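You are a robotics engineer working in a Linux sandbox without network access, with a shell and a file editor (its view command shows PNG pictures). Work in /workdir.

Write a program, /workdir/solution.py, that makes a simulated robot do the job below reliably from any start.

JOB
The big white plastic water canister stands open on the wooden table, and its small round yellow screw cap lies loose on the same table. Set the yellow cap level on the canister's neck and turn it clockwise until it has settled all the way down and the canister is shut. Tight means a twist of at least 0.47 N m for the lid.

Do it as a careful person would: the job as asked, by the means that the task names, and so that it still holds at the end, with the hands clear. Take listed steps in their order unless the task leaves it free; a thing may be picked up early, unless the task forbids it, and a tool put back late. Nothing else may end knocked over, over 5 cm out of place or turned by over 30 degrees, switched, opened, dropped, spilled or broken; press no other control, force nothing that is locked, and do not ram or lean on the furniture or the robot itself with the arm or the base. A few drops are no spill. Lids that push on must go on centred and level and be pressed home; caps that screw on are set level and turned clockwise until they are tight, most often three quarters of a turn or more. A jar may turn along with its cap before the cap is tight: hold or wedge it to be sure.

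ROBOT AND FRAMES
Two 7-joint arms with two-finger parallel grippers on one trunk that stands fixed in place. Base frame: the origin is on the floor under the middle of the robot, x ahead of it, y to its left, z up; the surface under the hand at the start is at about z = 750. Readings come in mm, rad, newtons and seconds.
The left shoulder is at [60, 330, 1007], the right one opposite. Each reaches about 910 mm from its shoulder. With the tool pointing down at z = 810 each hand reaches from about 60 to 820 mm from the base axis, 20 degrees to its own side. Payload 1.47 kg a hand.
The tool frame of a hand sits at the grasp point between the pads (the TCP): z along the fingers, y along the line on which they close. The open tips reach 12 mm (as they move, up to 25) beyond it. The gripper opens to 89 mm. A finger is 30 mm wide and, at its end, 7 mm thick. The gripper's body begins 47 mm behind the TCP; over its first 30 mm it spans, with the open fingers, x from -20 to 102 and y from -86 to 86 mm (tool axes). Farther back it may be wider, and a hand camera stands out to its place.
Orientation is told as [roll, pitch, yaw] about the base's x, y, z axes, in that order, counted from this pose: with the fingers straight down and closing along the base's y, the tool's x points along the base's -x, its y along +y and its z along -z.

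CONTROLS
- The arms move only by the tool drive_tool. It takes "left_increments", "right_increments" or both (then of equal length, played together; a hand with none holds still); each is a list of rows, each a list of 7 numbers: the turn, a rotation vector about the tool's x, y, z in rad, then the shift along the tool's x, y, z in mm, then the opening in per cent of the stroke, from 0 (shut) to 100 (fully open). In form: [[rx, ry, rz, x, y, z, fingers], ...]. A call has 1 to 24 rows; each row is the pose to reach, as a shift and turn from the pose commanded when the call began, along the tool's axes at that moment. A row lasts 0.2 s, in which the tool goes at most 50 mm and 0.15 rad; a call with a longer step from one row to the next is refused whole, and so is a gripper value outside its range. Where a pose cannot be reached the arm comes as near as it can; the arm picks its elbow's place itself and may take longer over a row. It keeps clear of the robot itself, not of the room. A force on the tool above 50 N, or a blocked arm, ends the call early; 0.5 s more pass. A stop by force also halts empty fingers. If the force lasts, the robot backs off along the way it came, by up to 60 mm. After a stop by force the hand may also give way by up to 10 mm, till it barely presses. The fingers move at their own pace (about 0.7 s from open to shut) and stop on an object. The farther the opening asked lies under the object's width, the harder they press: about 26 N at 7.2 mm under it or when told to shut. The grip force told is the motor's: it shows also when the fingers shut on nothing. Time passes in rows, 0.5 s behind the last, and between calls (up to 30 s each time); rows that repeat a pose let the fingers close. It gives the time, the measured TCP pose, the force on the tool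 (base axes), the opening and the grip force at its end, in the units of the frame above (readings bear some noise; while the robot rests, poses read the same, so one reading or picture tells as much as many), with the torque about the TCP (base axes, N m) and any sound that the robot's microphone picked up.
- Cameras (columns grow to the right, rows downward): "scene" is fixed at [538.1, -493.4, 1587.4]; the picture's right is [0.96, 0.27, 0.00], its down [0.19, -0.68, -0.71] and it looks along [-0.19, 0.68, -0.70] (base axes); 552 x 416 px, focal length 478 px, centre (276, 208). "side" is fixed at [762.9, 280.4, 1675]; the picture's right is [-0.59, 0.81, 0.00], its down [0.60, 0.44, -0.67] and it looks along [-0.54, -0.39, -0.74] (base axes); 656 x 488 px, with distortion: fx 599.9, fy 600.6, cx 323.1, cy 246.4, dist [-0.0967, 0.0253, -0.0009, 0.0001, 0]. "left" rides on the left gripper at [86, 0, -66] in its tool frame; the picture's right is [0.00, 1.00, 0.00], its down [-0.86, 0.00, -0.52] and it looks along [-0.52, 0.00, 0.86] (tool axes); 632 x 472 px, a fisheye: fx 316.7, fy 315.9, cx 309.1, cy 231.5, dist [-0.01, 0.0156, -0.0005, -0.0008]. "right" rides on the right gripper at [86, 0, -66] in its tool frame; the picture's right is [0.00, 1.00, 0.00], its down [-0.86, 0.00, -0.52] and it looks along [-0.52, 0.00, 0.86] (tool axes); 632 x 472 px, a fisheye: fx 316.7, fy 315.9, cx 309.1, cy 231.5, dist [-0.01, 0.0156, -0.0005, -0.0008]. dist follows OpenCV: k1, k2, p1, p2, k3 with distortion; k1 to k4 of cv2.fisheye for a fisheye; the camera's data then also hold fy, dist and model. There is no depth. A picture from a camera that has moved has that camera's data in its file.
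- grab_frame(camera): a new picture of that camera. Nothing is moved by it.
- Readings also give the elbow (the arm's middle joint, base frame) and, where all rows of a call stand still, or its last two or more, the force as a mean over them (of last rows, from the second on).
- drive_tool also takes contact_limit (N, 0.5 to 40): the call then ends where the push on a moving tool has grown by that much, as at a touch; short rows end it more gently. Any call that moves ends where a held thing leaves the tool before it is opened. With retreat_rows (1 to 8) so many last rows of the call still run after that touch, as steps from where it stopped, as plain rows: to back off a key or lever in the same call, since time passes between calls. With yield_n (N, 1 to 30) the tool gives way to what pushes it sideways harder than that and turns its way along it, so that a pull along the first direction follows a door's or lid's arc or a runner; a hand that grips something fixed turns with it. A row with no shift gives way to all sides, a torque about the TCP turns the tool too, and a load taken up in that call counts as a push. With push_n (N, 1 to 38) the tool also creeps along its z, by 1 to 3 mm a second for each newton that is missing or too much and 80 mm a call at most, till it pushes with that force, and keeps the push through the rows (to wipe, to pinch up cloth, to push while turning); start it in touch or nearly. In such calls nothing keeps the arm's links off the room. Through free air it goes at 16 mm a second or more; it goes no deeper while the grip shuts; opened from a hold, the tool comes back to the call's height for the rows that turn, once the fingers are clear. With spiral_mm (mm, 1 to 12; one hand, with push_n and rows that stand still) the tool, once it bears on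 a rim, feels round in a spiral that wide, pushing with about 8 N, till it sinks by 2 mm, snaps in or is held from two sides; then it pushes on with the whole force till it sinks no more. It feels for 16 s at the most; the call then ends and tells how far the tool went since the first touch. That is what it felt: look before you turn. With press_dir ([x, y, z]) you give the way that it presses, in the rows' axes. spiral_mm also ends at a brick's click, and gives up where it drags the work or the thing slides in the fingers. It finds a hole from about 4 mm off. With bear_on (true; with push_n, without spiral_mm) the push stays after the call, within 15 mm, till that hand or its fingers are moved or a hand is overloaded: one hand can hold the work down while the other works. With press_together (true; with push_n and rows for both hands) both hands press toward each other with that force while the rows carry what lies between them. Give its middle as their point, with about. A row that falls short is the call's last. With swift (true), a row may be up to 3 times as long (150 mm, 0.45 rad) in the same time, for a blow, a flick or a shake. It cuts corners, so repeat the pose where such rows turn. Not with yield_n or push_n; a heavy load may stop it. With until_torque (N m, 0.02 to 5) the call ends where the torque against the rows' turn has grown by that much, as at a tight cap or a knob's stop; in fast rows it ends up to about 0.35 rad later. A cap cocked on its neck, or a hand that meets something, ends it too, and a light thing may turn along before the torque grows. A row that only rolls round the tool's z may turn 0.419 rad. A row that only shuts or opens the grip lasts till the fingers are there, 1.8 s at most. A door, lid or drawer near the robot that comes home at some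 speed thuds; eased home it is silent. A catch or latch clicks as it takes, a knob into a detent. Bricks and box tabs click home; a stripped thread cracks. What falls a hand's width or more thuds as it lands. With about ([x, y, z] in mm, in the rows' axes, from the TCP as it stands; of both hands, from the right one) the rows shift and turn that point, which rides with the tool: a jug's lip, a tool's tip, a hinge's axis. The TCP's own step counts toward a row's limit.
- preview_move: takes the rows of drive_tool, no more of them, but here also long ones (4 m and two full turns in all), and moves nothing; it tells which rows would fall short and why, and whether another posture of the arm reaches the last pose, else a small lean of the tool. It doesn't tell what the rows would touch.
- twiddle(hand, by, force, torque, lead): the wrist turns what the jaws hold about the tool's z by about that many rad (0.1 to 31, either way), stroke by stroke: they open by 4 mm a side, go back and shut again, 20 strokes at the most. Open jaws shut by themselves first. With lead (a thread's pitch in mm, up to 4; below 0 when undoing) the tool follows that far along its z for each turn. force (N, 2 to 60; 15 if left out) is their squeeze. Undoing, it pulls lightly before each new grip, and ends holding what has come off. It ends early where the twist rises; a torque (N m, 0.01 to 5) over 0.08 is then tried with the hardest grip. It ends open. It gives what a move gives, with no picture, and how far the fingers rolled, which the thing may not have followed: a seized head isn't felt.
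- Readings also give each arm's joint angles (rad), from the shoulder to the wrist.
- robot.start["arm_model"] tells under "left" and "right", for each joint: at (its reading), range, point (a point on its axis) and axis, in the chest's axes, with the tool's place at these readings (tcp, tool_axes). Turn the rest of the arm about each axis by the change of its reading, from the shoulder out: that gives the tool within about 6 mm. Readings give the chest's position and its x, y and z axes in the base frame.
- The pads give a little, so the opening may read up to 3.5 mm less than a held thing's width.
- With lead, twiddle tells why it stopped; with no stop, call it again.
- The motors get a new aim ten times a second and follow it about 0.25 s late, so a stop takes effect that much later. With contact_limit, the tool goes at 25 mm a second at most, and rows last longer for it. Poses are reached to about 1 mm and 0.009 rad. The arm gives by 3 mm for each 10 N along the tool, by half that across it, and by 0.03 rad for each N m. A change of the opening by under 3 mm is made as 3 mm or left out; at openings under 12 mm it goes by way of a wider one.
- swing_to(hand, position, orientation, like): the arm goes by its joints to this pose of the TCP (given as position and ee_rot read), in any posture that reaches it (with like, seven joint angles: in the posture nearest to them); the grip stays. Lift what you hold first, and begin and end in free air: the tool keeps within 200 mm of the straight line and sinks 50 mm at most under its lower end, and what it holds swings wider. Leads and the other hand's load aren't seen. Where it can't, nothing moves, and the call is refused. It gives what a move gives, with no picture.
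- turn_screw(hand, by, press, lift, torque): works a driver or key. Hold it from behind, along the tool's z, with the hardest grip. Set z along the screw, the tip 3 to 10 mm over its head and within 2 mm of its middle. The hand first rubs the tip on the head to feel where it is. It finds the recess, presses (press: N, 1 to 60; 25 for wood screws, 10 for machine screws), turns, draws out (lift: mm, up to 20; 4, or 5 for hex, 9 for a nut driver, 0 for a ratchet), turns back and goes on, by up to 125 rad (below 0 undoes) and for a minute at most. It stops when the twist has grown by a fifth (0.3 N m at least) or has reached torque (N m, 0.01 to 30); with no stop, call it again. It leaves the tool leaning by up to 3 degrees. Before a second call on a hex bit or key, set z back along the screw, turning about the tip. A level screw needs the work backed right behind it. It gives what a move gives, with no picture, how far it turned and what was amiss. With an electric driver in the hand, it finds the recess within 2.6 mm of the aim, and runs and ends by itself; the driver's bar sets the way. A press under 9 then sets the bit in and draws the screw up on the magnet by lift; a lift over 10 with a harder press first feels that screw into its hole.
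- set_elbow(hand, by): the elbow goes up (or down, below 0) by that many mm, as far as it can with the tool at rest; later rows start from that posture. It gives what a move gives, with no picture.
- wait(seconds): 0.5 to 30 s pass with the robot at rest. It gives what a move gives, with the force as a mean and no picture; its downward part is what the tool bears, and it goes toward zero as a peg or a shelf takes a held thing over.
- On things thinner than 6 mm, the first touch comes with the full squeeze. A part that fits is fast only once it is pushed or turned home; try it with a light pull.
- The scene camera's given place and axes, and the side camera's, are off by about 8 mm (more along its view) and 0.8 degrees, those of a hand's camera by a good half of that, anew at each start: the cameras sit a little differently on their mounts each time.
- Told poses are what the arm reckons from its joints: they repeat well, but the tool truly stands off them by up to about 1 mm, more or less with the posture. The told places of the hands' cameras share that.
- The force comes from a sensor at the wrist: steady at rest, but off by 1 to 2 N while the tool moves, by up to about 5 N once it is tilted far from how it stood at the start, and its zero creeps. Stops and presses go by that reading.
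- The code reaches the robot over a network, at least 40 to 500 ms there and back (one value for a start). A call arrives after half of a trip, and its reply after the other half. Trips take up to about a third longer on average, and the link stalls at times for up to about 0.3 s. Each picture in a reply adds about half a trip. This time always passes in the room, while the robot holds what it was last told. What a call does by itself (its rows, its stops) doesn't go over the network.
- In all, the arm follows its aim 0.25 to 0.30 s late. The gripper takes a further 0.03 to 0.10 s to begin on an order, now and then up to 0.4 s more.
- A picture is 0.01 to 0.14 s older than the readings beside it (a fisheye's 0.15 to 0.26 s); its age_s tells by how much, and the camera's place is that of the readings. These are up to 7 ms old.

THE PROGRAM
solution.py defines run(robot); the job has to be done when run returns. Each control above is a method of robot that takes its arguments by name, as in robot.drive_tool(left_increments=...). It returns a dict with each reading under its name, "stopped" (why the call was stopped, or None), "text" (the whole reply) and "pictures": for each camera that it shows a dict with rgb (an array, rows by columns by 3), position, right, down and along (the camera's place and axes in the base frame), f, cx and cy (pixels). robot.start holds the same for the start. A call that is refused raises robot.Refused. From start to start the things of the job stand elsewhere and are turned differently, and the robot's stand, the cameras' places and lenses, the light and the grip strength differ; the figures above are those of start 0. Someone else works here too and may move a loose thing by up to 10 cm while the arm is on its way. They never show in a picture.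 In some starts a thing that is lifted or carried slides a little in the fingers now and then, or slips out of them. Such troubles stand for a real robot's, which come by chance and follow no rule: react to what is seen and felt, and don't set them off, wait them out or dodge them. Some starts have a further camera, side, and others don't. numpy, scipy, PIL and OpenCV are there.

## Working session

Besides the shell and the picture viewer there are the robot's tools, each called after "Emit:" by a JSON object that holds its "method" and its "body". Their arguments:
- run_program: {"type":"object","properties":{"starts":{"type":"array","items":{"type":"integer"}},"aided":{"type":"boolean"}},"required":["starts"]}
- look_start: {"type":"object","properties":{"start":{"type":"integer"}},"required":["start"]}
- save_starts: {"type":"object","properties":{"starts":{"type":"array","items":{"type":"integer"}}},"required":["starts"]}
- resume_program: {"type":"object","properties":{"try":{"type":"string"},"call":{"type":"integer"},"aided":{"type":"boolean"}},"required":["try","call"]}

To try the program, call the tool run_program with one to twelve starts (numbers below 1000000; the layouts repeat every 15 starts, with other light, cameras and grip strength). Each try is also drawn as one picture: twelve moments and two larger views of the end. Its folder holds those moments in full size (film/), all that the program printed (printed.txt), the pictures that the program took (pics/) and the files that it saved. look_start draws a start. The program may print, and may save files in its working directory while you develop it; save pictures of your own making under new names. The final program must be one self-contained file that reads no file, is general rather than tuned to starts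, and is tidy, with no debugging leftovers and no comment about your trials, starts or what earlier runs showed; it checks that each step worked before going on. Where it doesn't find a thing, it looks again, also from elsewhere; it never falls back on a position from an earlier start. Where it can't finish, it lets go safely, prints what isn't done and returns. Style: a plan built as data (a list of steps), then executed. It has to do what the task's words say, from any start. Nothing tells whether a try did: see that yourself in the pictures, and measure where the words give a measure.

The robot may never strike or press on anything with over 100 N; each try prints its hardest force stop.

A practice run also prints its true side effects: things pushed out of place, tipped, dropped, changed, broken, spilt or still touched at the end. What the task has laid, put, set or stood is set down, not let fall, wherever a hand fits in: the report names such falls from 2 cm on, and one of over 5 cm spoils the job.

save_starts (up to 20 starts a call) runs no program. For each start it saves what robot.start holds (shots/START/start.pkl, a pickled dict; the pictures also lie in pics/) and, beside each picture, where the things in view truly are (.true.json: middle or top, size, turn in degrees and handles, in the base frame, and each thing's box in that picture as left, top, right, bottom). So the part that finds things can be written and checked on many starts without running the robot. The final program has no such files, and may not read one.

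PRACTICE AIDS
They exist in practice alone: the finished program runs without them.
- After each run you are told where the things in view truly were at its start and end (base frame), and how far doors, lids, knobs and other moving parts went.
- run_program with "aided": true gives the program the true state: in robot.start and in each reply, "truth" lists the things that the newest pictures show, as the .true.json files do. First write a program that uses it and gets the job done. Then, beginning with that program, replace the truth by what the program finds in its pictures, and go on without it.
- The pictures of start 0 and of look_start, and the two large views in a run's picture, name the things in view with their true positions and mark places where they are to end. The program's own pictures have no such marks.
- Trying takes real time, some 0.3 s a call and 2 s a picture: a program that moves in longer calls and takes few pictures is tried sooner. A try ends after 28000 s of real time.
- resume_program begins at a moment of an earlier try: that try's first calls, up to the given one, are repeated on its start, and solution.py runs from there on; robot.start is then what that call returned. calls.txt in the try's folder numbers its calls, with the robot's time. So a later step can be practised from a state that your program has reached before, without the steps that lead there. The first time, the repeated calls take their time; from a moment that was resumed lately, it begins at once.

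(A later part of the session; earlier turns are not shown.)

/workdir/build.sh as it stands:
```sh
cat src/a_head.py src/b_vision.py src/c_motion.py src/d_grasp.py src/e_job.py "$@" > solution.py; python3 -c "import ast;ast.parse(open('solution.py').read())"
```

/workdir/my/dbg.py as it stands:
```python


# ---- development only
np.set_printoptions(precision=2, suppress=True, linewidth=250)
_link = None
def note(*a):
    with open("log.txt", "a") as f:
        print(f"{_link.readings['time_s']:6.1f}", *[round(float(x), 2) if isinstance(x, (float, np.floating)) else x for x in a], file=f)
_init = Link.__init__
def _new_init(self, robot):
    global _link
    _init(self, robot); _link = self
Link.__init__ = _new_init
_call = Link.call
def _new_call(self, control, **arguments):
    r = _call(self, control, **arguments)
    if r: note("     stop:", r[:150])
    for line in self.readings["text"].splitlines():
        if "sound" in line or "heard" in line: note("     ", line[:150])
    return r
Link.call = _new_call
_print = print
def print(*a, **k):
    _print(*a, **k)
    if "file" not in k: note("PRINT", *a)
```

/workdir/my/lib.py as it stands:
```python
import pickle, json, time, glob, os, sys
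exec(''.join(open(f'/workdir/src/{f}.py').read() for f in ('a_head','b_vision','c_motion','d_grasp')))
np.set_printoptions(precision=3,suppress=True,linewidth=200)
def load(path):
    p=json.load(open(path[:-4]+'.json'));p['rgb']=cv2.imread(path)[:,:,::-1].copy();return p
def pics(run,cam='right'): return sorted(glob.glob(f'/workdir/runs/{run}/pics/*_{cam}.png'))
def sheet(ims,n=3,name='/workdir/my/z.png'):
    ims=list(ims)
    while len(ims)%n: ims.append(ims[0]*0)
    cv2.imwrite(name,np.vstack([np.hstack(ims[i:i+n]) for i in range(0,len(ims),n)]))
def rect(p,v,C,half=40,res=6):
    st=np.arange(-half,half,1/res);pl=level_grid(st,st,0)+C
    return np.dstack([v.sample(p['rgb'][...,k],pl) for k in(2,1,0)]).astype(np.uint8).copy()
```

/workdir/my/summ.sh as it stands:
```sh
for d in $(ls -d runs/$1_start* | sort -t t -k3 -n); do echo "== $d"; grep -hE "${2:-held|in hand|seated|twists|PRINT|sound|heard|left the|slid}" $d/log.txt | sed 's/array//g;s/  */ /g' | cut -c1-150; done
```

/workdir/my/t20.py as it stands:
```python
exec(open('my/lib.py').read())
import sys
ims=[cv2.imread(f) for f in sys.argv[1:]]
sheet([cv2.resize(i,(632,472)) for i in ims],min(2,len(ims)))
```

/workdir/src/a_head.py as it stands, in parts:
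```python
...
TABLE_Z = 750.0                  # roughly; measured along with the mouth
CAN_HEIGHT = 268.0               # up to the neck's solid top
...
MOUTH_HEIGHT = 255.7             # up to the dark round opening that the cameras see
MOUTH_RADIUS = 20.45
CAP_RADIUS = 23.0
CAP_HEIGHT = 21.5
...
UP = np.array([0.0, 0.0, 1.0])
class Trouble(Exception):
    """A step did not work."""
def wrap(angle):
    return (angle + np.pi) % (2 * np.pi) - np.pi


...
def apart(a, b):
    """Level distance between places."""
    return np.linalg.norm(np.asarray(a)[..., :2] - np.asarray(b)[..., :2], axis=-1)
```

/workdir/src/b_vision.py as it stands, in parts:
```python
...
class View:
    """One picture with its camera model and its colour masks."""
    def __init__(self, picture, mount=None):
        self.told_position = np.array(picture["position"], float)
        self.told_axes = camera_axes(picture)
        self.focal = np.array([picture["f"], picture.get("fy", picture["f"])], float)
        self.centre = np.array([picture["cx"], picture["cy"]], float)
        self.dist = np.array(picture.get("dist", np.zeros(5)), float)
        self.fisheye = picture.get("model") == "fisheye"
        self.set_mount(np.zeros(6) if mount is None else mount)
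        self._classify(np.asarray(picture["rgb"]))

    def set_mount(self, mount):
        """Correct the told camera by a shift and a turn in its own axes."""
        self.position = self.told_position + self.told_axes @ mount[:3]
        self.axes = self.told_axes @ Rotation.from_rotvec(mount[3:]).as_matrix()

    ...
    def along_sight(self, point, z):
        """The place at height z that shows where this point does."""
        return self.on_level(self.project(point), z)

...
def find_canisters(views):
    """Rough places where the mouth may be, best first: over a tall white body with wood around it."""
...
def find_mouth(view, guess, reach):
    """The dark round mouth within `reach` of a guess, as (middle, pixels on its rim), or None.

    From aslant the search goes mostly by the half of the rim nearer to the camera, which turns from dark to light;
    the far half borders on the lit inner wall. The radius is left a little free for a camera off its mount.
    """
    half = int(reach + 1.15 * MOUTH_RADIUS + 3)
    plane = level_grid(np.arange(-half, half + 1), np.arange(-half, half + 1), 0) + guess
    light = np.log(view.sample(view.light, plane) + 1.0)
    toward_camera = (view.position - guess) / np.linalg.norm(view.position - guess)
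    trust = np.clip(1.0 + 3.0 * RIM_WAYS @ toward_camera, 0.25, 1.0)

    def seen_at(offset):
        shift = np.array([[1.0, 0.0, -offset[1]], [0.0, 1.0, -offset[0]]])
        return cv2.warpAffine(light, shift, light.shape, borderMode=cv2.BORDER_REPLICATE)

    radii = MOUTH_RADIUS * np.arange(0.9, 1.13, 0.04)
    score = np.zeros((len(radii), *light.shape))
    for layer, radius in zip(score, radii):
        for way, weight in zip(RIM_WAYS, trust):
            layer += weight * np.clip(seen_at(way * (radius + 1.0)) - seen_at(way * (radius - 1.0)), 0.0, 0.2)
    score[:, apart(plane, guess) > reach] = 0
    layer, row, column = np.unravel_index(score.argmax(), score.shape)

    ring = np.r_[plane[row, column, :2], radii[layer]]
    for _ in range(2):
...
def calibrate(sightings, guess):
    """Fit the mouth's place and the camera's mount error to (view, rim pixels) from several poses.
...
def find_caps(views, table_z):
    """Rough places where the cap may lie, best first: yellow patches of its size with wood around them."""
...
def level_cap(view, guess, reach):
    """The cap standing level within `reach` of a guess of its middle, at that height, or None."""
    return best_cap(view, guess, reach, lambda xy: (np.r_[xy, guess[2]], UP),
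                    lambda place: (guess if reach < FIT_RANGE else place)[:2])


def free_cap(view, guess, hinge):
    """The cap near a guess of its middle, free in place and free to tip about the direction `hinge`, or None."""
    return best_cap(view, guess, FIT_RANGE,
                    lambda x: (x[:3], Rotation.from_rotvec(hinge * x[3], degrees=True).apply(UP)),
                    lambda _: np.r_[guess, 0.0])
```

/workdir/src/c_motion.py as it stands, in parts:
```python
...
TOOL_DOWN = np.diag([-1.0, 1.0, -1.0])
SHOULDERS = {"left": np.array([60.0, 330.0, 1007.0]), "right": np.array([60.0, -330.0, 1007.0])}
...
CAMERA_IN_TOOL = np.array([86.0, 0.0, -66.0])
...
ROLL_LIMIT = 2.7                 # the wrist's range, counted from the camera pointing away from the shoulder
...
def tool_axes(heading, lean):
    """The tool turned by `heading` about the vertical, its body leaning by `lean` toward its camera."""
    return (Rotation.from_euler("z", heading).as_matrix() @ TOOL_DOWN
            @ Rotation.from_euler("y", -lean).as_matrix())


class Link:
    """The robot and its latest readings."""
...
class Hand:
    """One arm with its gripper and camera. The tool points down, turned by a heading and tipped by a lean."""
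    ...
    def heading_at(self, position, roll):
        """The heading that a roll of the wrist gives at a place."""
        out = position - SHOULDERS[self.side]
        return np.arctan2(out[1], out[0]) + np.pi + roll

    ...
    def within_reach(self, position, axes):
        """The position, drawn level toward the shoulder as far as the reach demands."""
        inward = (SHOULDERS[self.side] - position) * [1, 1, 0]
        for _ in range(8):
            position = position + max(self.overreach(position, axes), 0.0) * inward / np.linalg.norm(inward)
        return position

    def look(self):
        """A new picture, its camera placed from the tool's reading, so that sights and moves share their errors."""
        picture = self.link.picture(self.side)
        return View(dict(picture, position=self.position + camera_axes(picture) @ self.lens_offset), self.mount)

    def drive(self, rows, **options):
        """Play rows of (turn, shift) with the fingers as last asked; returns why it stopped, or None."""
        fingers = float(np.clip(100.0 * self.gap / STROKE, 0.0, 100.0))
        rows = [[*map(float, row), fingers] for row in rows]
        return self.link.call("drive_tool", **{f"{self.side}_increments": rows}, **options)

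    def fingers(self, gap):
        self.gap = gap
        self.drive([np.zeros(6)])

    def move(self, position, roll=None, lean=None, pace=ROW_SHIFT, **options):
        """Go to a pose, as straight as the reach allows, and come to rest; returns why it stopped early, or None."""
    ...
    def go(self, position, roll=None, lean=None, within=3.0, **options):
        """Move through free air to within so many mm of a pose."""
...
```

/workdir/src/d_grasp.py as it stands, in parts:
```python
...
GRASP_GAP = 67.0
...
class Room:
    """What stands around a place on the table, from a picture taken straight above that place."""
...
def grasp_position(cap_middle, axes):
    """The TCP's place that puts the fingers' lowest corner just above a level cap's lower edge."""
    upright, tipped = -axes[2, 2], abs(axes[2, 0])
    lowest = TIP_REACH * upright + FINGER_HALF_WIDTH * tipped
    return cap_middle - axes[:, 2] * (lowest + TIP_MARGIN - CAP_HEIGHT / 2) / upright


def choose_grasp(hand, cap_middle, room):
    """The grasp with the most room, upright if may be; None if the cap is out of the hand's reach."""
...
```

```bash
cd /workdir && cp -r src src_v1 && python3 - <<'E'
s=open('src/b_vision.py').read()
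s=s.replace("""        self.set_mount(np.zeros(6) if mount is None else mount)
""","""        self.calibrated = mount is not None
        self.set_mount(mount if self.calibrated else np.zeros(6))
""")
s=s.replace("The radius is left a little free for a camera off its mount.","The radius is left a little free until the camera is calibrated.")
s=s.replace("""    radii = MOUTH_RADIUS * np.arange(0.9, 1.13, 0.04)
""","""    radii = MOUTH_RADIUS * (np.ones(1) if view.calibrated else np.arange(0.9, 1.13, 0.04))
""")
open('src/b_vision.py','w').write(s)
E
cat > src/e_job.py <<'E'


# ---------------------------------------------------------------- the job

AIMED_TWIST = 0.60               # 0.47 is tight; the rest is a margin for the sensor's error
SURE_TWIST = 0.52                # enough, where the fingers slip before the aim is reached
SNUG_TWIST = 0.2
HOLD_DOWN = 8.0                  # the push that keeps the canister from turning along
SEAT_DEPTH = 16.0                # how far the cap slips over the neck before the thread takes it
LEAST_TURN = 3.0                 # a cap that binds sooner is not running on its thread
REGRIP_GAP = 62.0
FIRST_ROLL = 2.4                 # strokes begin here and turn the roll down

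# (roll, lean, distance from the mouth) of the views that measure the mouth and the camera's mount.
FAR_VIEW = (0.0, -0.4, 130.0)
MOUTH_VIEWS = ((-1.2, -0.3, 130.0), (-1.6, 0.0, 60.0), (0.0, 0.0, 60.0), (1.6, 0.0, 60.0))
LOOKOUTS = ((430.0, -120.0), (430.0, 80.0), (520.0, -330.0))

# The held cap's middle in the tool's axes, and by how much the camera misjudges that middle and the cap's tip.
Hold = namedtuple("Hold", "middle middle_bias tip_bias")


class Stage(IntEnum):
    """How far the cap has got."""
    LOST, FOUND, HELD, SEATED, SNUG, TIGHT, DONE = range(7)


class Job:
    """The steps of the job, and what they have found out so far. The right hand works, the left one keeps clear."""

    def __init__(self, robot):
        self.link = Link(robot)
        self.hand, self.other = Hand(self.link, "right"), Hand(self.link, "left")
        self.views = [View(robot.start["pictures"][side]) for side in ("right", "left")]
        self.looks = 0
        self.table_z = TABLE_Z
        self.mouth = self.first_sighting = None
        self.stage = Stage.LOST
        self.cap = self.grasp = self.hold = None
        self.turned = 0.0

    @property
    def travel_z(self):
        """A height of the TCP at which a held cap clears the neck."""
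        return self.table_z + CAN_HEIGHT + 52.0

    @property
    def on_rim(self):
        """Where the cap's middle is when its lower edge is level with the top of the neck."""
        return np.r_[self.mouth[:2], self.table_z + CAN_HEIGHT + CAP_HEIGHT / 2]

    @property
    def grips_cap(self):
        return abs(self.hand.opening - 2 * CAP_RADIUS) < 4.5 and self.hand.gap == 0

    # ---- moving and looking

    def rise(self):
        here = self.hand.position
        if here[2] < self.travel_z - 3:
            self.hand.go(np.r_[here[:2], self.travel_z], within=8.0)

    def park(self, hand):
        place = SHOULDERS[hand.side] * [1, 1.1, 1] + [250.0, 0.0, 240.0]
        if np.linalg.norm(hand.position - place) > 20:
            hand.go(place, np.clip(hand.roll, -ROLL_LIMIT, ROLL_LIMIT), 0.0, within=10.0)

    def view_mouth(self, roll, lean, distance):
        axes = tool_axes(self.hand.heading_at(self.mouth, roll), lean)
        self.rise()
        self.hand.go(self.hand.within_reach(self.mouth - axes[:, 2] * distance, axes), roll, lean)
        return self.hand.look()

    def view_from_above(self, place, height=430.0):
        hand, lean = self.hand, -0.3
        axes = tool_axes(hand.heading_at(np.r_[place[:2], 0.0], 0.0), lean)
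        self.rise()
        hand.go(hand.within_reach(np.r_[place[:2], self.table_z + height] - axes @ CAMERA_IN_TOOL, axes), 0.0, lean)
        return hand.look()

    def survey(self):
        """Views of the table: those at hand if there are any, else new ones from the next lookout."""
        if not self.views:
            self.views = [self.view_from_above(LOOKOUTS[self.looks % len(LOOKOUTS)], 540.0), self.other.look()]
            self.looks += 1
        return self.views

    def cap_in_hand(self, view):
        """The held cap's middle in the tool's axes, and the angle by which it is off level."""
        hand = self.hand
        if not self.grips_cap:
            raise Trouble("the cap has left the fingers")
        cap = free_cap(view, hand.position + hand.axes @ self.hold.middle, hand.axes[:, 1])
        if cap is None:
            raise Trouble("the cap is not seen between the fingers")
        middle = hand.axes.T @ (cap.middle - hand.position) - self.hold.middle_bias
        tip = np.cross(UP, cap.axis) @ hand.axes[:, 1] - self.hold.tip_bias
        note("in hand", middle, np.degrees(tip), hand.opening)
        return middle, tip

    def check_cap_on_neck(self):
        """Make sure by eye that the cap sits level and low on the neck."""
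        cap = free_cap(self.hand.look(), self.cap, self.hand.axes[:, 1])
        note("on neck", cap and (cap.middle - self.cap, cap.axis, self.on_rim[2] - cap.middle[2]))
        if cap is None or np.linalg.norm(cap.middle - self.cap) > 8.0 or cap.axis[2] < np.cos(0.12):
            raise Trouble("the cap is not seen level on the neck")
        return cap.middle

    # ---- steps

    def find_canister(self):
        self.park(self.other)
        for guess in find_canisters(self.survey())[:2]:
            self.mouth = np.r_[guess[:2], self.table_z + MOUTH_HEIGHT]
            view = self.view_mouth(*FAR_VIEW)
            found = find_mouth(view, self.mouth, 110.0)
            note("far view", guess, found and found[0])
            self.mouth = found and found[0]
            if found:
                self.first_sighting = view, found[1]
                return
        raise Trouble("the canister's open mouth is not in sight")

    def calibrate_camera(self):
        sightings = [self.first_sighting]
        for pose in MOUTH_VIEWS:
            view = self.view_mouth(*pose)
            found = find_mouth(view, self.mouth, 30.0)
            if found:
                sightings.append((view, found[1]))
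        fit = calibrate(sightings, self.mouth)
        if fit is None:
            self.mouth = None
            raise Trouble("the views of the mouth disagree")
        self.mouth, self.hand.mount = fit
        self.table_z = self.mouth[2] - MOUTH_HEIGHT
        note("mouth", self.mouth, "mount", self.hand.mount, len(sightings))
        self.views += [view for view, _ in sightings]

    def locate_cap(self):
        for guess in find_caps(self.survey(), self.table_z)[:3]:
            for _ in range(3):
                view = self.view_from_above(guess)
                cap = level_cap(view, guess, 160.0)
                note("overhead", guess, cap and cap.middle)
                if cap is None:
                    break
                if apart(cap.middle, guess) < 30:
                    self.cap = cap.middle
                    self.grasp = choose_grasp(self.hand, self.cap, Room(view, self.cap, self.mouth, self.table_z))
                    note("grasp", self.grasp and (self.grasp.position, self.grasp.roll, self.grasp.lean))
                    if self.grasp is None:
                        raise Trouble("the cap is out of reach")
                    self.stage = Stage.FOUND
                    return
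                guess = cap.middle
        raise Trouble("the cap is not in sight")

    def pick_cap(self):
        hand, (position, roll, lean) = self.hand, self.grasp
        self.stage, self.views = Stage.LOST, []
        hand.gap = GRASP_GAP
        hand.go(np.r_[position[:2], self.travel_z], roll, lean)
        for height, reach in ((60.0, 10.0), (0.0, 5.0)):
            hand.go(position + UP * height, roll, lean, within=1.5, contact_limit=6.0)
            view = hand.look()
            cap = free_cap(view, self.cap, hand.axes[:, 1])
            note("cap seen", cap and (cap.middle, view.along_sight(cap.middle, self.cap[2]), cap.axis))
            if cap is None or apart(view.along_sight(cap.middle, self.cap[2]), self.cap) > reach:
                raise Trouble("the cap is no longer where it was seen")
            self.cap = view.along_sight(cap.middle, self.cap[2])
            position = grasp_position(self.cap, hand.axes)
        if np.linalg.norm(position - hand.position) > 1.5:
            hand.go(position, roll, lean, within=1.5, contact_limit=6.0)
        hand.fingers(0.0)
        if not self.grips_cap:
            raise Trouble(f"the fingers shut to {hand.opening:.0f} mm, which is not the cap's width")
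        view = hand.look()
        cap = free_cap(view, self.cap, hand.axes[:, 1])
        if cap is None:
            raise Trouble("the cap does not sit well between the fingers")
        middle = view.along_sight(cap.middle, self.cap[2])
        self.hold = Hold(hand.axes.T @ (middle - hand.position), hand.axes.T @ (cap.middle - middle),
                         np.cross(UP, cap.axis) @ hand.axes[:, 1])
        note("held", self.hold.middle, self.hold.middle_bias, np.degrees(self.hold.tip_bias), self.link.readings["right_finger_force"])
        self.stage = Stage.HELD
        self.rise()

    def seat_cap(self):
        hand, lean = self.hand, self.grasp.lean
        heading = hand.heading_at(self.mouth, FIRST_ROLL)
        self.rise()
        above = self.mouth - tool_axes(heading, lean) @ self.hold.middle
        hand.go(np.r_[above[:2], self.travel_z], FIRST_ROLL, lean, within=1.5)
        view = hand.look()
        middle, tip = self.cap_in_hand(view)
        found = find_mouth(view, self.mouth, 8.0)
        note("hover mouth", found and (found[0] - self.mouth, len(found[1])))
        self.mouth = found and found[0]
        if found is None:
            raise Trouble("the mouth is no longer where it was seen")
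        if abs(tip) > 0.05:
            lean += tip
        touch = self.on_rim - tool_axes(heading, lean) @ middle
        hand.go(touch + UP * 5.0, FIRST_ROLL, lean, within=0.5)
        hand.move(touch - UP * (SEAT_DEPTH + 8), FIRST_ROLL, lean, pace=2.0, contact_limit=4.0)
        if self.seat_depth() < SEAT_DEPTH - 5:
            hand.drive([np.zeros(6)] * 3, push_n=5.0, spiral_mm=4.0, press_dir=list(hand.axes.T @ -UP))
        depth = self.seat_depth()
        if abs(depth - SEAT_DEPTH) > 5:
            raise Trouble("the cap did not slip over the neck")
        self.cap, self.turned = self.on_rim - UP * depth, 0.0
        self.stage = Stage.SEATED

    def seat_depth(self):
        """How far the held cap's lower edge is under the top of the neck."""
        middle, _ = self.cap_in_hand(self.hand.look())
        note("   depth", self.on_rim - (self.hand.position + self.hand.axes @ middle))
        return self.on_rim[2] - (self.hand.position + self.hand.axes @ middle)[2]

    def regrip(self, roll):
        """Take the cap on the neck anew, upright and centred; returns the twist read with the fingers still open."""
        hand = self.hand
        hand.fingers(REGRIP_GAP)
        hand.go(grasp_position(self.cap, TOOL_DOWN) + UP * 10, roll, 0.0)
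        self.check_cap_on_neck()
        hand.go(grasp_position(self.cap, TOOL_DOWN), roll, 0.0, within=0.5, contact_limit=6.0)
        idle_twist = hand.twist
        hand.fingers(0.0)
        note("   regrip", hand.opening, self.link.readings["right_contact_force"], self.link.readings["right_finger_force"])
        if not self.grips_cap:
            raise Trouble(f"the fingers shut to {hand.opening:.0f} mm, which is not the cap's width")
        return idle_twist

    def run_down(self):
        hand = self.hand
        for _ in range(3):
            self.regrip(FIRST_ROLL)
            for _ in range(2):
                roll, z = hand.roll, hand.position[2]
                stopped = hand.drive([[0, 0, 0.1 * row, 0, 0, 0] for row in range(1, 25)],
                                     push_n=4.0, until_torque=SNUG_TWIST)
                self.turned += wrap(roll - hand.roll)
                self.cap[2] += hand.position[2] - z
                note("stroke", self.turned, hand.position - self.cap, self.link.readings["right_contact_force"], hand.twist)
                if stopped and self.turned < LEAST_TURN:
                    raise Trouble(f"the cap binds after only {np.degrees(self.turned):.0f} degrees")
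                if stopped:
                    self.stage = Stage.SNUG
                    return
        raise Trouble("the cap turns without getting tight")

    def tighten(self):
        """Turn on in small steps, pressing the canister down, until the twist has twice been felt high enough."""
        hand = self.hand
        idle_twist = self.regrip(np.clip(hand.roll, -1.5, FIRST_ROLL))
        twists = [0.0]
        for _ in range(12):
            hand.drive([[0, 0, 0.02 * row, 0, 0, 0] for row in (1, 2)], push_n=HOLD_DOWN, bear_on=True)
            twists = sorted(twists + [hand.twist - idle_twist])
            note("   twist", hand.twist - idle_twist, self.link.readings["right_contact_force"][2])
            if twists[-2] > AIMED_TWIST:
                break
        note("twists", np.array(twists))
        if twists[-2] < SURE_TWIST:
            raise Trouble(f"the twist reached only {twists[-2]:.2f} N m")
        self.stage = Stage.TIGHT

    def withdraw(self):
        self.hand.fingers(REGRIP_GAP)
        self.rise()
        self.check_cap_on_neck()
        self.park(self.hand)
        self.stage = Stage.DONE

    # ---- when a step has failed

    def regroup(self):
        """Forget the old views, let go of what is not to be lifted, and get the hand up."""
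        self.views = []
        if self.stage == Stage.HELD and not self.grips_cap:
            self.stage = Stage.LOST
        if self.stage != Stage.HELD:
            self.hand.fingers(max(GRASP_GAP, self.hand.opening))
        self.rise()

    def give_up(self):
        """Set a held cap down where it was picked up, and take the hand away."""
        hand = self.hand
        if self.stage == Stage.HELD:
            position, roll, lean = self.grasp
            hand.go(np.r_[position[:2], self.travel_z], roll, lean)
            hand.move(position - UP * 3, roll, lean, contact_limit=4.0)
            self.stage = Stage.LOST
            self.regroup()
        self.park(hand)


Step = namedtuple("Step", "aim action reached tries")
PLAN = [
    Step("find the canister", Job.find_canister, lambda job: job.mouth is not None, 5),
    Step("measure its mouth", Job.calibrate_camera, lambda job: job.hand.mount is not None, 3),
    Step("find the cap", Job.locate_cap, lambda job: job.stage >= Stage.FOUND, 4),
    Step("pick the cap up", Job.pick_cap, lambda job: job.stage >= Stage.HELD, 5),
    Step("set the cap on the neck", Job.seat_cap, lambda job: job.stage >= Stage.SEATED, 6),
    Step("screw the cap down", Job.run_down, lambda job: job.stage >= Stage.SNUG, 3),
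    Step("tighten the cap", Job.tighten, lambda job: job.stage >= Stage.TIGHT, 2),
    Step("take the hands away", Job.withdraw, lambda job: job.stage >= Stage.DONE, 2),
]


def attempt(aim, action, job):
    """Do one action; tells whether it worked, and prints why if not."""
    try:
        action(job)
    except Trouble as trouble:
        print(f"Could not {aim}: {trouble}.")
        return False
    return True


def run(robot):
    """Do the first step of the plan whose aim is not reached, until none is left or one has failed too often."""
    job = Job(robot)
    failures = Counter()
    while todo := [step for step in PLAN if not step.reached(job)]:
        step = todo[0]
        if attempt(step.aim, step.action, job):
            continue
        failures[step.aim] += 1
        attempt("get the hand clear", Job.regroup, job)
        if failures[step.aim] >= step.tries:
            attempt("leave things at rest", Job.give_up, job)
            print("Not done: " + ", ".join(step.aim for step in todo) + ".")
            return
    print("The cap is on the canister and tight.")
E
sh build.sh my/dbg.py
```

```text
(no output)
```

Emit:
{"method": "run_program", "body": {"starts": [47]}}

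```text
start 47: the program ran to its end; ended at 140 s after 75 calls; force stops 0; side effects: none; picture: runs/023_start47/film.png
truly, at the start (base frame, mm): deionised water jug middle [514.0, 57.0, 884.0], turned -106.0 degrees
truly, at the end (base frame, mm): deionised water jug middle [514.0, 58.0, 884.0], turned -108.0 degrees; lid middle [514.0, 58.0, 1011.0], turned -88.0 degrees
Could not set the cap on the neck: the right hand was stopped: stopped in row 5 (right hand): the held thing left the tool; the commanded pose is now the measured one.
The cap is on the canister and tight.
```

```bash
cd /workdir && cat runs/023_start47/log.txt | sed 's/array//g;s/  */ /g' | cut -c1-170
```

```text
 7.8 far view [ 520. 60. 1005.7] [ 510.97 62.75 1005.7 ]
 23.7 mouth [ 514.17 57.14 1004.39] mount [5.07 2.63 2.97 0.01 0.01 0. ] 5
 28.2 overhead [ 503.81 -172.33 759.44] [ 510.14 -170.7 759.44]
 28.2 grasp (([ 510.14, -170.7 , 775.89]), np.float64(1.2000000000000002), 0.0)
 41.8 cap seen (([ 510.22, -169.5 , 759.76]), ([ 510.19, -169.69, 759.44]), ([-0. , -0.01, 1. ]))
 45.4 cap seen (([ 510.04, -169.82, 758.65]), ([ 510.1 , -169.03, 759.44]), ([-0., -0., 1.]))
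 47.2 held [ 0.96 0.02 17.17] [-2.09 -0.1 2.08] -2.59 28.0
 51.9 stop: stopped in row 5 (right hand): the held thing left the tool; the commanded pose is now the measured one
 51.9 heard: thud
 51.9 PRINT Could not set the cap on the neck: the right hand was stopped: stopped in row 5 (right hand): the held thing left the tool; the commanded pose is now the meas
 59.3 overhead [512.07 -99.15 759.44] [511.96 -99.94 759.44]
 59.3 grasp (([ 514.64, -101.69, 778.08]), np.float64(-1.0499999999999998), 0.17)
 72.6 cap seen (([511.94, -99.41, 760.41]), ([511.36, -98.97, 759.44]), ([-0., 0., 1.]))
 76.3 cap seen (([510.92, -98.69, 758.5 ]), ([511.95, -99.42, 759.44]), ([ 0.01, -0. , 1. ]))
 78.3 held [ 0.23 -0.13 19.08] [-0.84 -0.05 0.87] -0.27 27.5
 89.4 in hand [ 1.68 -0.03 18.58] -1.45 47.2
 89.4 hover mouth (([0.56, 0.05, 0. ]), 42)
 96.3 stop: stopped in row 12 (right hand): the force on the tool changed by as much as was asked; the commanded pose now lies on the row's line, as far along as 
 96.3 in hand [ 1.77 -0.06 18.51] -0.12 47.2
 96.3 depth [ 0.79 0.19 15.88]
 96.3 in hand [ 1.82 0. 18.41] -0.15 47.2
 96.3 depth [ 0.85 0.13 15.79]
 99.2 on neck (([-0.35, -0.38, -0.74]), ([-0.01, 0. , 1. ]), np.float64(16.527629556326815))
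 104.9 regrip 47.2 [0.8, -2.2, 0.7] 27.7
 110.4 stroke 2.4 [-1.03 -0.49 16.25] [-1.9, -2.9, 3.8] 0.03
 115.2 stop: stopped in row 22 (right hand): the torque grew by the amount asked; the commanded pose is now the measured one
 115.2 stroke 4.39 [-0.93 0.51 16.25] [0.4, -0.4, 0.5] -0.38
 118.1 on neck (([-0.69, -0.06, -0.27]), ([ 0.01, -0.01, 1. ]), np.float64(18.86075250569968))
 124.1 regrip 47.2 [-3.3, -2.5, 2.0] 27.3
 125.1 twist 0.42 7.2
 126.2 twist 0.46 8.4
 127.2 twist 0.53 7.0
 128.2 twist 0.55 7.1
 129.3 twist 0.6 8.7
 130.3 twist 0.55 7.2
 131.4 twist 0.63 8.6
 132.4 twist 0.73 8.1
 132.4 twists [0. 0.42 0.46 0.53 0.55 0.55 0.6 0.63 0.73]
 134.9 on neck (([-1.02, 1.13, 0.5 ]), ([-0., 0., 1.]), np.float64(18.08787820475402))
 139.5 PRINT The cap is on the canister and tight.
```

View /workdir/runs/023_start47/film.png

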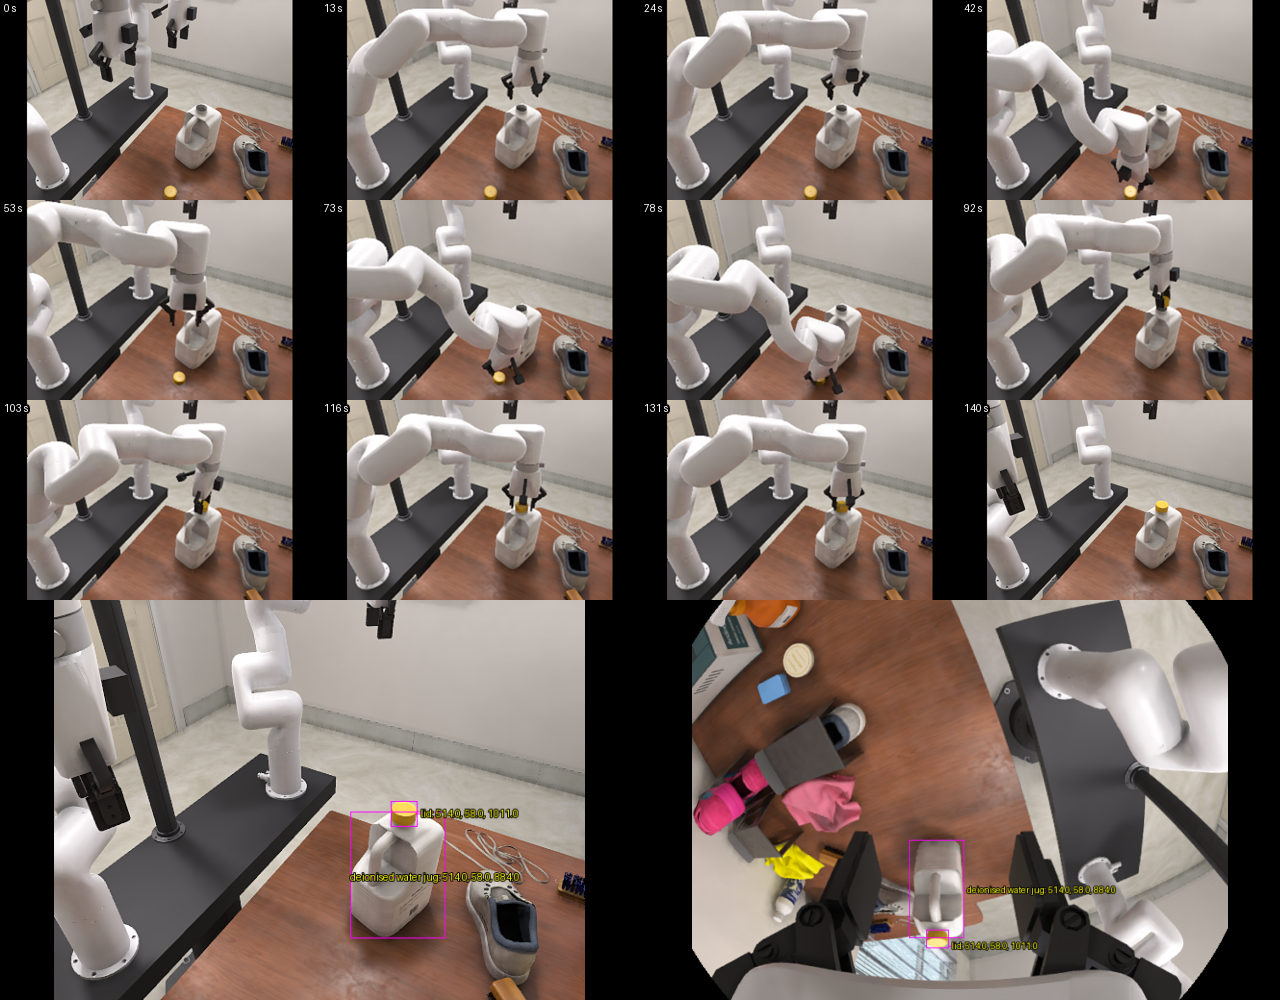

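Emit:
{"method": "run_program", "body": {"starts": [60,61,62,63,64,65,66,67,68,69,70,71]}}

```text
start 60: the program ran to its end; ended at 102 s after 55 calls; force stops 0; side effects: none; picture: runs/024_start60/film.png
truly, at the start (base frame, mm): deionised water jug middle [493.0, 84.0, 884.0], turned 61.0 degrees
truly, at the end (base frame, mm): deionised water jug middle [493.0, 84.0, 884.0], turned 61.0 degrees; lid middle [493.0, 84.0, 1011.0], turned 113.0 degrees
The cap is on the canister and tight.

start 61: the program ran to its end; ended at 127 s after 56 calls; force stops 0; side effects: none; picture: runs/024_start61/film.png
truly, at the start (base frame, mm): deionised water jug middle [498.0, 49.0, 884.0], turned -94.0 degrees
truly, at the end (base frame, mm): deionised water jug middle [498.0, 49.0, 884.0], turned -94.0 degrees; lid middle [498.0, 49.0, 1011.0], turned 51.0 degrees
The cap is on the canister and tight.

start 62: the program ran to its end; ended at 113 s after 55 calls; force stops 0; side effects: none; picture: runs/024_start62/film.png
truly, at the start (base frame, mm): deionised water jug middle [514.0, 57.0, 884.0], turned -106.0 degrees
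truly, at the end (base frame, mm): deionised water jug middle [514.0, 57.0, 884.0], turned -106.0 degrees; lid middle [514.0, 57.0, 1011.0], turned 100.0 degrees
The cap is on the canister and tight.

start 63: the program ran to its end; ended at 114 s after 57 calls; force stops 0; side effects: none; picture: runs/024_start63/film.png
truly, at the start (base frame, mm): deionised water jug middle [496.0, 87.0, 884.0], turned 34.0 degrees
truly, at the end (base frame, mm): deionised water jug middle [496.0, 87.0, 884.0], turned 34.0 degrees; lid middle [496.0, 87.0, 1011.0], turned 106.0 degrees
The cap is on the canister and tight.

start 64: the program ran to its end; ended at 117 s after 57 calls; force stops 0; side effects: none; picture: runs/024_start64/film.png
truly, at the start (base frame, mm): deionised water jug middle [510.0, 83.0, 884.0], turned 16.0 degrees
truly, at the end (base frame, mm): deionised water jug middle [510.0, 83.0, 884.0], turned 15.0 degrees; lid middle [510.0, 83.0, 1011.0], turned 100.0 degrees
The cap is on the canister and tight.

start 65: the program ran to its end; ended at 106 s after 52 calls; force stops 0; side effects: none; picture: runs/024_start65/film.png
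truly, at the start (base frame, mm): deionised water jug middle [456.0, 142.0, 884.0], turned -180.0 degrees; lid middle [460.0, 30.0, 761.0], turned -90.0 degrees
truly, at the end (base frame, mm): deionised water jug middle [456.0, 142.0, 884.0], turned -180.0 degrees; lid middle [456.0, 142.0, 1011.0], turned -92.0 degrees; small spray bottle trigger middle [475.0, -515.0, 930.0], turned to -0.0 degrees (shut 0.0, open 20.0)
truly, parts that move: small spray bottle trigger turns from 0 (shut) to 20 (open) degrees: -0 at the start, -0 to -0 on the way, -0 at the end
The cap is on the canister and tight.

start 66: the program ran to its end; ended at 116 s after 54 calls; force stops 0; side effects: none; picture: runs/024_start66/film.png
truly, at the start (base frame, mm): deionised water jug middle [462.0, 130.0, 884.0], turned -92.0 degrees; lid middle [460.0, -70.0, 761.0], turned -90.0 degrees; shoe stacker middle [591.0, -295.0, 824.0], turned -92.0 degrees
truly, at the end (base frame, mm): deionised water jug middle [462.0, 130.0, 884.0], turned -92.0 degrees; lid middle [462.0, 130.0, 1011.0], turned 78.0 degrees; small spray bottle trigger middle [475.0, -615.0, 930.0], turned to -0.0 degrees (shut 0.0, open 20.0)
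truly, parts that move: small spray bottle trigger turns from 0 (shut) to 20 (open) degrees: -0 at the start, -0 to -0 on the way, -0 at the end
The cap is on the canister and tight.

start 67: the program ran to its end; ended at 99 s after 56 calls; force stops 0; side effects: none; picture: runs/024_start67/film.png
truly, at the start (base frame, mm): deionised water jug middle [512.0, 95.0, 884.0], turned 143.0 degrees
truly, at the end (base frame, mm): deionised water jug middle [512.0, 96.0, 884.0], turned 142.0 degrees; lid middle [512.0, 96.0, 1011.0], turned 77.0 degrees
The cap is on the canister and tight.

start 68: the program ran to its end; ended at 133 s after 69 calls; force stops 0; side effects: none; picture: runs/024_start68/film.png
truly, at the start (base frame, mm): deionised water jug middle [548.0, 56.0, 884.0], turned -94.0 degrees
truly, at the end (base frame, mm): deionised water jug middle [548.0, 56.0, 884.0], turned -94.0 degrees
Could not set the cap on the neck: the right hand was stopped: stopped in row 6 (right hand): the held thing left the tool; the commanded pose is now the measured one.
The cap is on the canister and tight.

start 69: the program ran to its end; ended at 102 s after 57 calls; force stops 0; side effects: none; picture: runs/024_start69/film.png
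truly, at the start (base frame, mm): deionised water jug middle [562.0, 38.0, 884.0], turned -81.0 degrees
truly, at the end (base frame, mm): deionised water jug middle [562.0, 38.0, 884.0], turned -82.0 degrees
The cap is on the canister and tight.

start 70: the program ran to its end; ended at 121 s after 56 calls; force stops 0; side effects: none; picture: runs/024_start70/film.png
truly, at the start (base frame, mm): deionised water jug middle [464.0, 33.0, 884.0], turned 76.0 degrees
truly, at the end (base frame, mm): deionised water jug middle [464.0, 33.0, 884.0], turned 76.0 degrees; lid middle [464.0, 33.0, 1011.0], turned 133.0 degrees
The cap is on the canister and tight.

start 71: the program ran to its end; ended at 114 s after 57 calls; force stops 0; side effects: none; picture: runs/024_start71/film.png
truly, at the start (base frame, mm): deionised water jug middle [506.0, 68.0, 884.0], turned -91.0 degrees
truly, at the end (base frame, mm): deionised water jug middle [506.0, 68.0, 884.0], turned -91.0 degrees; lid middle [506.0, 68.0, 1011.0], turned 73.0 degrees
The cap is on the canister and tight.
```

```bash
cd /workdir && sh my/summ.sh 024 "twists|PRINT Could|sound|heard|depth|overhead" | cut -c1-120; ls runs/024_start68/film | tail -3; python3 my/t20.py $(ls runs/024_start68/pics/*_right.png | tail -1) $(ls runs/024_start69/pics/*_right.png | tail -1)
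```

```text
== runs/024_start60
 29.5 overhead [ 503.78 -115.51 761.78] [ 510.19 -119.55 761.78]
 62.1 depth [ 0.7 0.07 15.1 ]
 62.1 depth [ 0.57 0.07 15.27]
 94.4 twists [0. 0.38 0.47 0.5 0.55 0.66 0.73]
== runs/024_start61
 31.8 overhead [ 467.36 -125.9 760.38] [ 460.56 -120.22 760.38]
 67.7 depth [-0.19 -0.93 1.74]
 86.8 depth [ 0.54 -0.22 15.96]
 118.8 twists [0. 0.39 0.44 0.51 0.61 0.68]
== runs/024_start62
 32.9 overhead [ 505.73 -173.32 761.59] [ 511.95 -169.94 761.59]
 68.1 depth [ 0.72 0.11 15.12]
 68.1 depth [ 0.69 0.08 15.13]
 104.5 twists [0. 0.39 0.46 0.48 0.61 0.65]
== runs/024_start63
 31.3 overhead [ 504.27 -120.16 762.37] [ 511.56 -120.64 762.37]
 64.6 depth [-0.18 -0.36 -2.4 ]
 72.0 depth [ 2.46 0.15 13.55]
 106.1 twists [0. 0.38 0.48 0.55 0.63 0.7 ]
== runs/024_start64
 32.4 overhead [ 507.33 -177.08 760.92] [ 510.84 -171.12 760.92]
 64.5 depth [-0.14 -0.24 -0.67]
 69.7 depth [ 1.08 -0.18 15.09]
 107.8 twists [0. 0.41 0.47 0.54 0.59 0.65 0.65]
== runs/024_start65
 28.1 overhead [457.65 28.38 759.33] [460.04 30.1 759.33]
 67.9 depth [-0.26 0.15 16.02]
 67.9 depth [-0.22 0.17 16. ]
 97.6 twists [0. 0.41 0.48 0.53 0.64 0.71]
== runs/024_start66
 33.2 overhead [461.74 -71.41 760.91] [461.14 -69.74 760.91]
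 68.3 depth [-0.1 0.28 15.92]
 68.3 depth [-0.05 0.28 15.79]
 106.9 twists [0. 0.41 0.47 0.47 0.59 0.68 0.72]
== runs/024_start67
 27.8 overhead [508.13 -68.78 760.46] [508.75 -69.86 760.46]
 58.5 depth [ 0.13 0.34 -0.03]
 63.4 depth [ 1.67 -0.09 15.48]
 91.8 twists [0. 0.36 0.44 0.46 0.55 0.63 0.67]
== runs/024_start68
 29.0 overhead [ 558.62 -160.27 761.45] [ 561.73 -170.43 761.45]
 52.8 heard: thud
 52.8 PRINT Could not set the cap on the neck: the right hand was stopped: stopped in row 6 (right hand): the held thing
 60.5 overhead [582.05 -73.81 761.45] [580.69 -74.84 761.45]
 97.5 depth [ 0.4 -0.23 15.42]
 97.5 depth [ 0.3 -0.28 15.48]
 125.9 twists [0. 0.32 0.45 0.5 0.59 0.64 0.72]
== runs/024_start69
 29.4 overhead [ 558.54 -173.99 762.2 ] [ 562.8 -169.7 762.2]
 63.0 depth [-0.65 0.08 15.89]
 63.0 depth [-0.72 0.09 15.92]
 95.3 twists [0. 0.4 0.46 0.53 0.63 0.68]
== runs/024_start70
 35.0 overhead [ 459.63 -174.76 760.96] [ 461.6 -169.33 760.96]
 73.3 depth [ 0.88 -0.37 15.38]
 73.3 depth [ 0.9 -0.37 15.34]
 112.5 twists [0. 0.36 0.4 0.49 0.57 0.65 0.72]
== runs/024_start71
 31.9 overhead [ 467.19 -126.76 760.7 ] [ 461.42 -118.85 760.7 ]
 66.3 depth [-0.76 0.04 -0.92]
 71.4 depth [ 0.69 -0.14 15.53]
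 105.6 twists [0. 0.38 0.44 0.5 0.58 0.65 0.72]
09_115s.png
10_121s.png
11_133s.png
```

View /workdir/my/z.png

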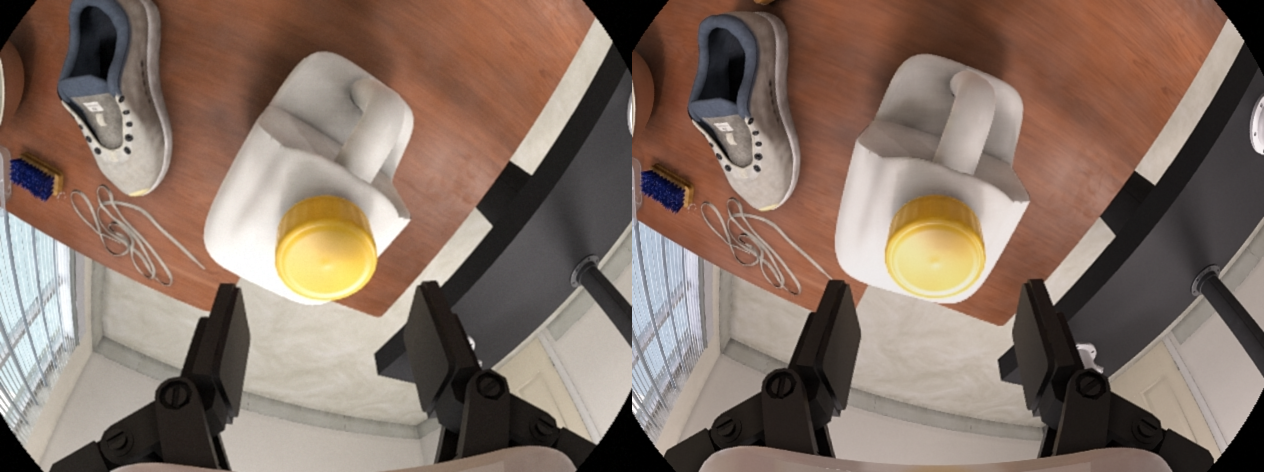

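Emit:
{"method": "run_program", "body": {"starts": [72,73,74,75,76,77,78,79,80,81,82,83]}}

```text
start 72: the program ran to its end; ended at 126 s after 56 calls; force stops 0; side effects: none; picture: runs/025_start72/film.png
truly, at the start (base frame, mm): deionised water jug middle [455.0, 36.0, 884.0], turned -37.0 degrees
truly, at the end (base frame, mm): deionised water jug middle [455.0, 38.0, 884.0], turned -39.0 degrees; lid middle [455.0, 38.0, 1011.0], turned 80.0 degrees
The cap is on the canister and tight.

start 73: the program ran to its end; ended at 117 s after 55 calls; force stops 0; side effects: none; picture: runs/025_start73/film.png
truly, at the start (base frame, mm): deionised water jug middle [474.0, 42.0, 884.0], turned 95.0 degrees
truly, at the end (base frame, mm): deionised water jug middle [474.0, 42.0, 884.0], turned 94.0 degrees; lid middle [474.0, 42.0, 1011.0], turned -103.0 degrees
The cap is on the canister and tight.

start 74: the program ran to its end; ended at 103 s after 57 calls; force stops 0; side effects: none; picture: runs/025_start74/film.png
truly, at the start (base frame, mm): deionised water jug middle [497.0, 108.0, 884.0], turned -58.0 degrees
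truly, at the end (base frame, mm): deionised water jug middle [497.0, 108.0, 884.0], turned -58.0 degrees; lid middle [497.0, 108.0, 1011.0], turned 100.0 degrees
The cap is on the canister and tight.

start 75: the program ran to its end; ended at 98 s after 55 calls; force stops 0; side effects: none; picture: runs/025_start75/film.png
truly, at the start (base frame, mm): deionised water jug middle [493.0, 84.0, 884.0], turned 61.0 degrees
truly, at the end (base frame, mm): deionised water jug middle [493.0, 84.0, 884.0], turned 60.0 degrees; lid middle [493.0, 84.0, 1011.0], turned 123.0 degrees
The cap is on the canister and tight.

start 76: the program ran to its end; ended at 101 s after 53 calls; force stops 0; side effects: none; picture: runs/025_start76/film.png
truly, at the start (base frame, mm): deionised water jug middle [498.0, 49.0, 884.0], turned -94.0 degrees
truly, at the end (base frame, mm): deionised water jug middle [498.0, 49.0, 884.0], turned -94.0 degrees; lid middle [498.0, 49.0, 1011.0], turned 71.0 degrees
The cap is on the canister and tight.

start 77: the program ran to its end; ended at 103 s after 54 calls; force stops 0; side effects: none; picture: runs/025_start77/film.png
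truly, at the start (base frame, mm): deionised water jug middle [514.0, 57.0, 884.0], turned -106.0 degrees
truly, at the end (base frame, mm): deionised water jug middle [514.0, 57.0, 884.0], turned -106.0 degrees; lid middle [514.0, 57.0, 1011.0], turned 97.0 degrees
The cap is on the canister and tight.

start 78: the program ran to its end; ended at 108 s after 56 calls; force stops 0; side effects: none; picture: runs/025_start78/film.png
truly, at the start (base frame, mm): deionised water jug middle [496.0, 87.0, 884.0], turned 34.0 degrees
truly, at the end (base frame, mm): deionised water jug middle [496.0, 87.0, 884.0], turned 34.0 degrees; lid middle [496.0, 87.0, 1011.0], turned 101.0 degrees
The cap is on the canister and tight.

start 79: the program ran to its end; ended at 134 s after 59 calls; force stops 0; side effects: none; picture: runs/025_start79/film.png
truly, at the start (base frame, mm): deionised water jug middle [510.0, 83.0, 884.0], turned 16.0 degrees
truly, at the end (base frame, mm): deionised water jug middle [510.0, 84.0, 884.0], turned 15.0 degrees; lid middle [510.0, 84.0, 1011.0], turned 101.0 degrees
The cap is on the canister and tight.

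start 80: the program ran to its end; ended at 112 s after 57 calls; force stops 0; side effects: none; picture: runs/025_start80/film.png
truly, at the start (base frame, mm): deionised water jug middle [456.0, 142.0, 884.0], turned -180.0 degrees
truly, at the end (base frame, mm): deionised water jug middle [456.0, 143.0, 884.0], turned 180.0 degrees; lid middle [456.0, 143.0, 1011.0], turned -98.0 degrees; small spray bottle trigger middle [475.0, -515.0, 930.0], turned to -0.0 degrees (shut 0.0, open 20.0)
truly, parts that move: small spray bottle trigger turns from 0 (shut) to 20 (open) degrees: -0 at the start, -0 to -0 on the way, -0 at the end
The cap is on the canister and tight.

start 81: the program ran to its end; ended at 119 s after 56 calls; force stops 0; side effects: none; picture: runs/025_start81/film.png
truly, at the start (base frame, mm): deionised water jug middle [462.0, 130.0, 884.0], turned -92.0 degrees
truly, at the end (base frame, mm): deionised water jug middle [462.0, 130.0, 884.0], turned -92.0 degrees; lid middle [462.0, 130.0, 1011.0], turned 74.0 degrees; small spray bottle trigger middle [475.0, -615.0, 930.0], turned to -0.0 degrees (shut 0.0, open 20.0)
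truly, parts that move: small spray bottle trigger turns from 0 (shut) to 20 (open) degrees: -0 at the start, -0 to -0 on the way, -0 at the end
The cap is on the canister and tight.

start 82: the program ran to its end; ended at 102 s after 57 calls; force stops 0; side effects: none; picture: runs/025_start82/film.png
truly, at the start (base frame, mm): deionised water jug middle [512.0, 95.0, 884.0], turned 143.0 degrees
truly, at the end (base frame, mm): deionised water jug middle [512.0, 97.0, 884.0], turned 141.0 degrees; lid middle [512.0, 97.0, 1011.0], turned 65.0 degrees
The cap is on the canister and tight.

start 83: the program ran to its end; ended at 138 s after 58 calls; force stops 0; side effects: none; picture: runs/025_start83/film.png
truly, at the start (base frame, mm): deionised water jug middle [548.0, 56.0, 884.0], turned -94.0 degrees
truly, at the end (base frame, mm): deionised water jug middle [548.0, 56.0, 884.0], turned -94.0 degrees
The cap is on the canister and tight.
```

```bash
cd /workdir && sed -n '/hover/,/on neck/p' runs/024_start61/log.txt | cut -c1-200; sh my/summ.sh 025 "PRINT Could|sound|heard|in hand" | awk '/==/||/PRINT/||/heard/{print;next}{z=$0; if (z !~ / 1[5-9]\.[0-9]* *\]/) print}' | cut -c1-140
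```

```text
  61.1 hover mouth (array([0.18, 0.01, 0.  ]), 43)
  67.7      stop: stopped in row 6 (right hand): the force on the tool changed by as much as was asked; the commanded pose now lies on the row's line, as far along as t
  67.7 in hand [-1.1   0.07 16.66] -0.22 47.6
  67.7    depth [-0.19 -0.93  1.74]
  86.8 in hand [-0.7   0.05 16.38] 0.69 47.2
  86.8    depth [ 0.54 -0.22 15.96]
  91.7 on neck (array([ 0.52,  0.07, -0.26]), array([ 0.03, -0.  ,  1.  ]), np.float64(16.220528943232466))
== runs/025_start72
== runs/025_start73
== runs/025_start74
== runs/025_start75
== runs/025_start76
 59.5 in hand [ 1.48 -0.31 12.78] -0.8 46.8
 64.4 in hand [ 1.34 -0.25 12.84] 0.43 46.8
== runs/025_start77
== runs/025_start78
 59.7 in hand [ 0.59 -0.4 9.34] 0.2 47.3
 66.0 in hand [ 0.43 -0.34 9.5 ] 0.19 47.3
 66.0 in hand [ 0.45 -0.32 9.44] 0.35 47.3
== runs/025_start79
== runs/025_start80
 62.7 in hand [ 1.7 0.24 21.6 ] -2.39 46.7
 70.1 in hand [ 2.23 0.31 20.97] -0.1 46.7
 70.1 in hand [ 2.21 0.32 20.94] -0.1 46.7
== runs/025_start81
== runs/025_start82
== runs/025_start83
 63.2 in hand [ 1.54 -0.03 8.38] 0.63 46.7
 70.3 in hand [ 1.53 -0.04 8.39] 1.27 46.7
 90.4 in hand [ 1.38 -0.04 8.43] 1.07 46.7
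```

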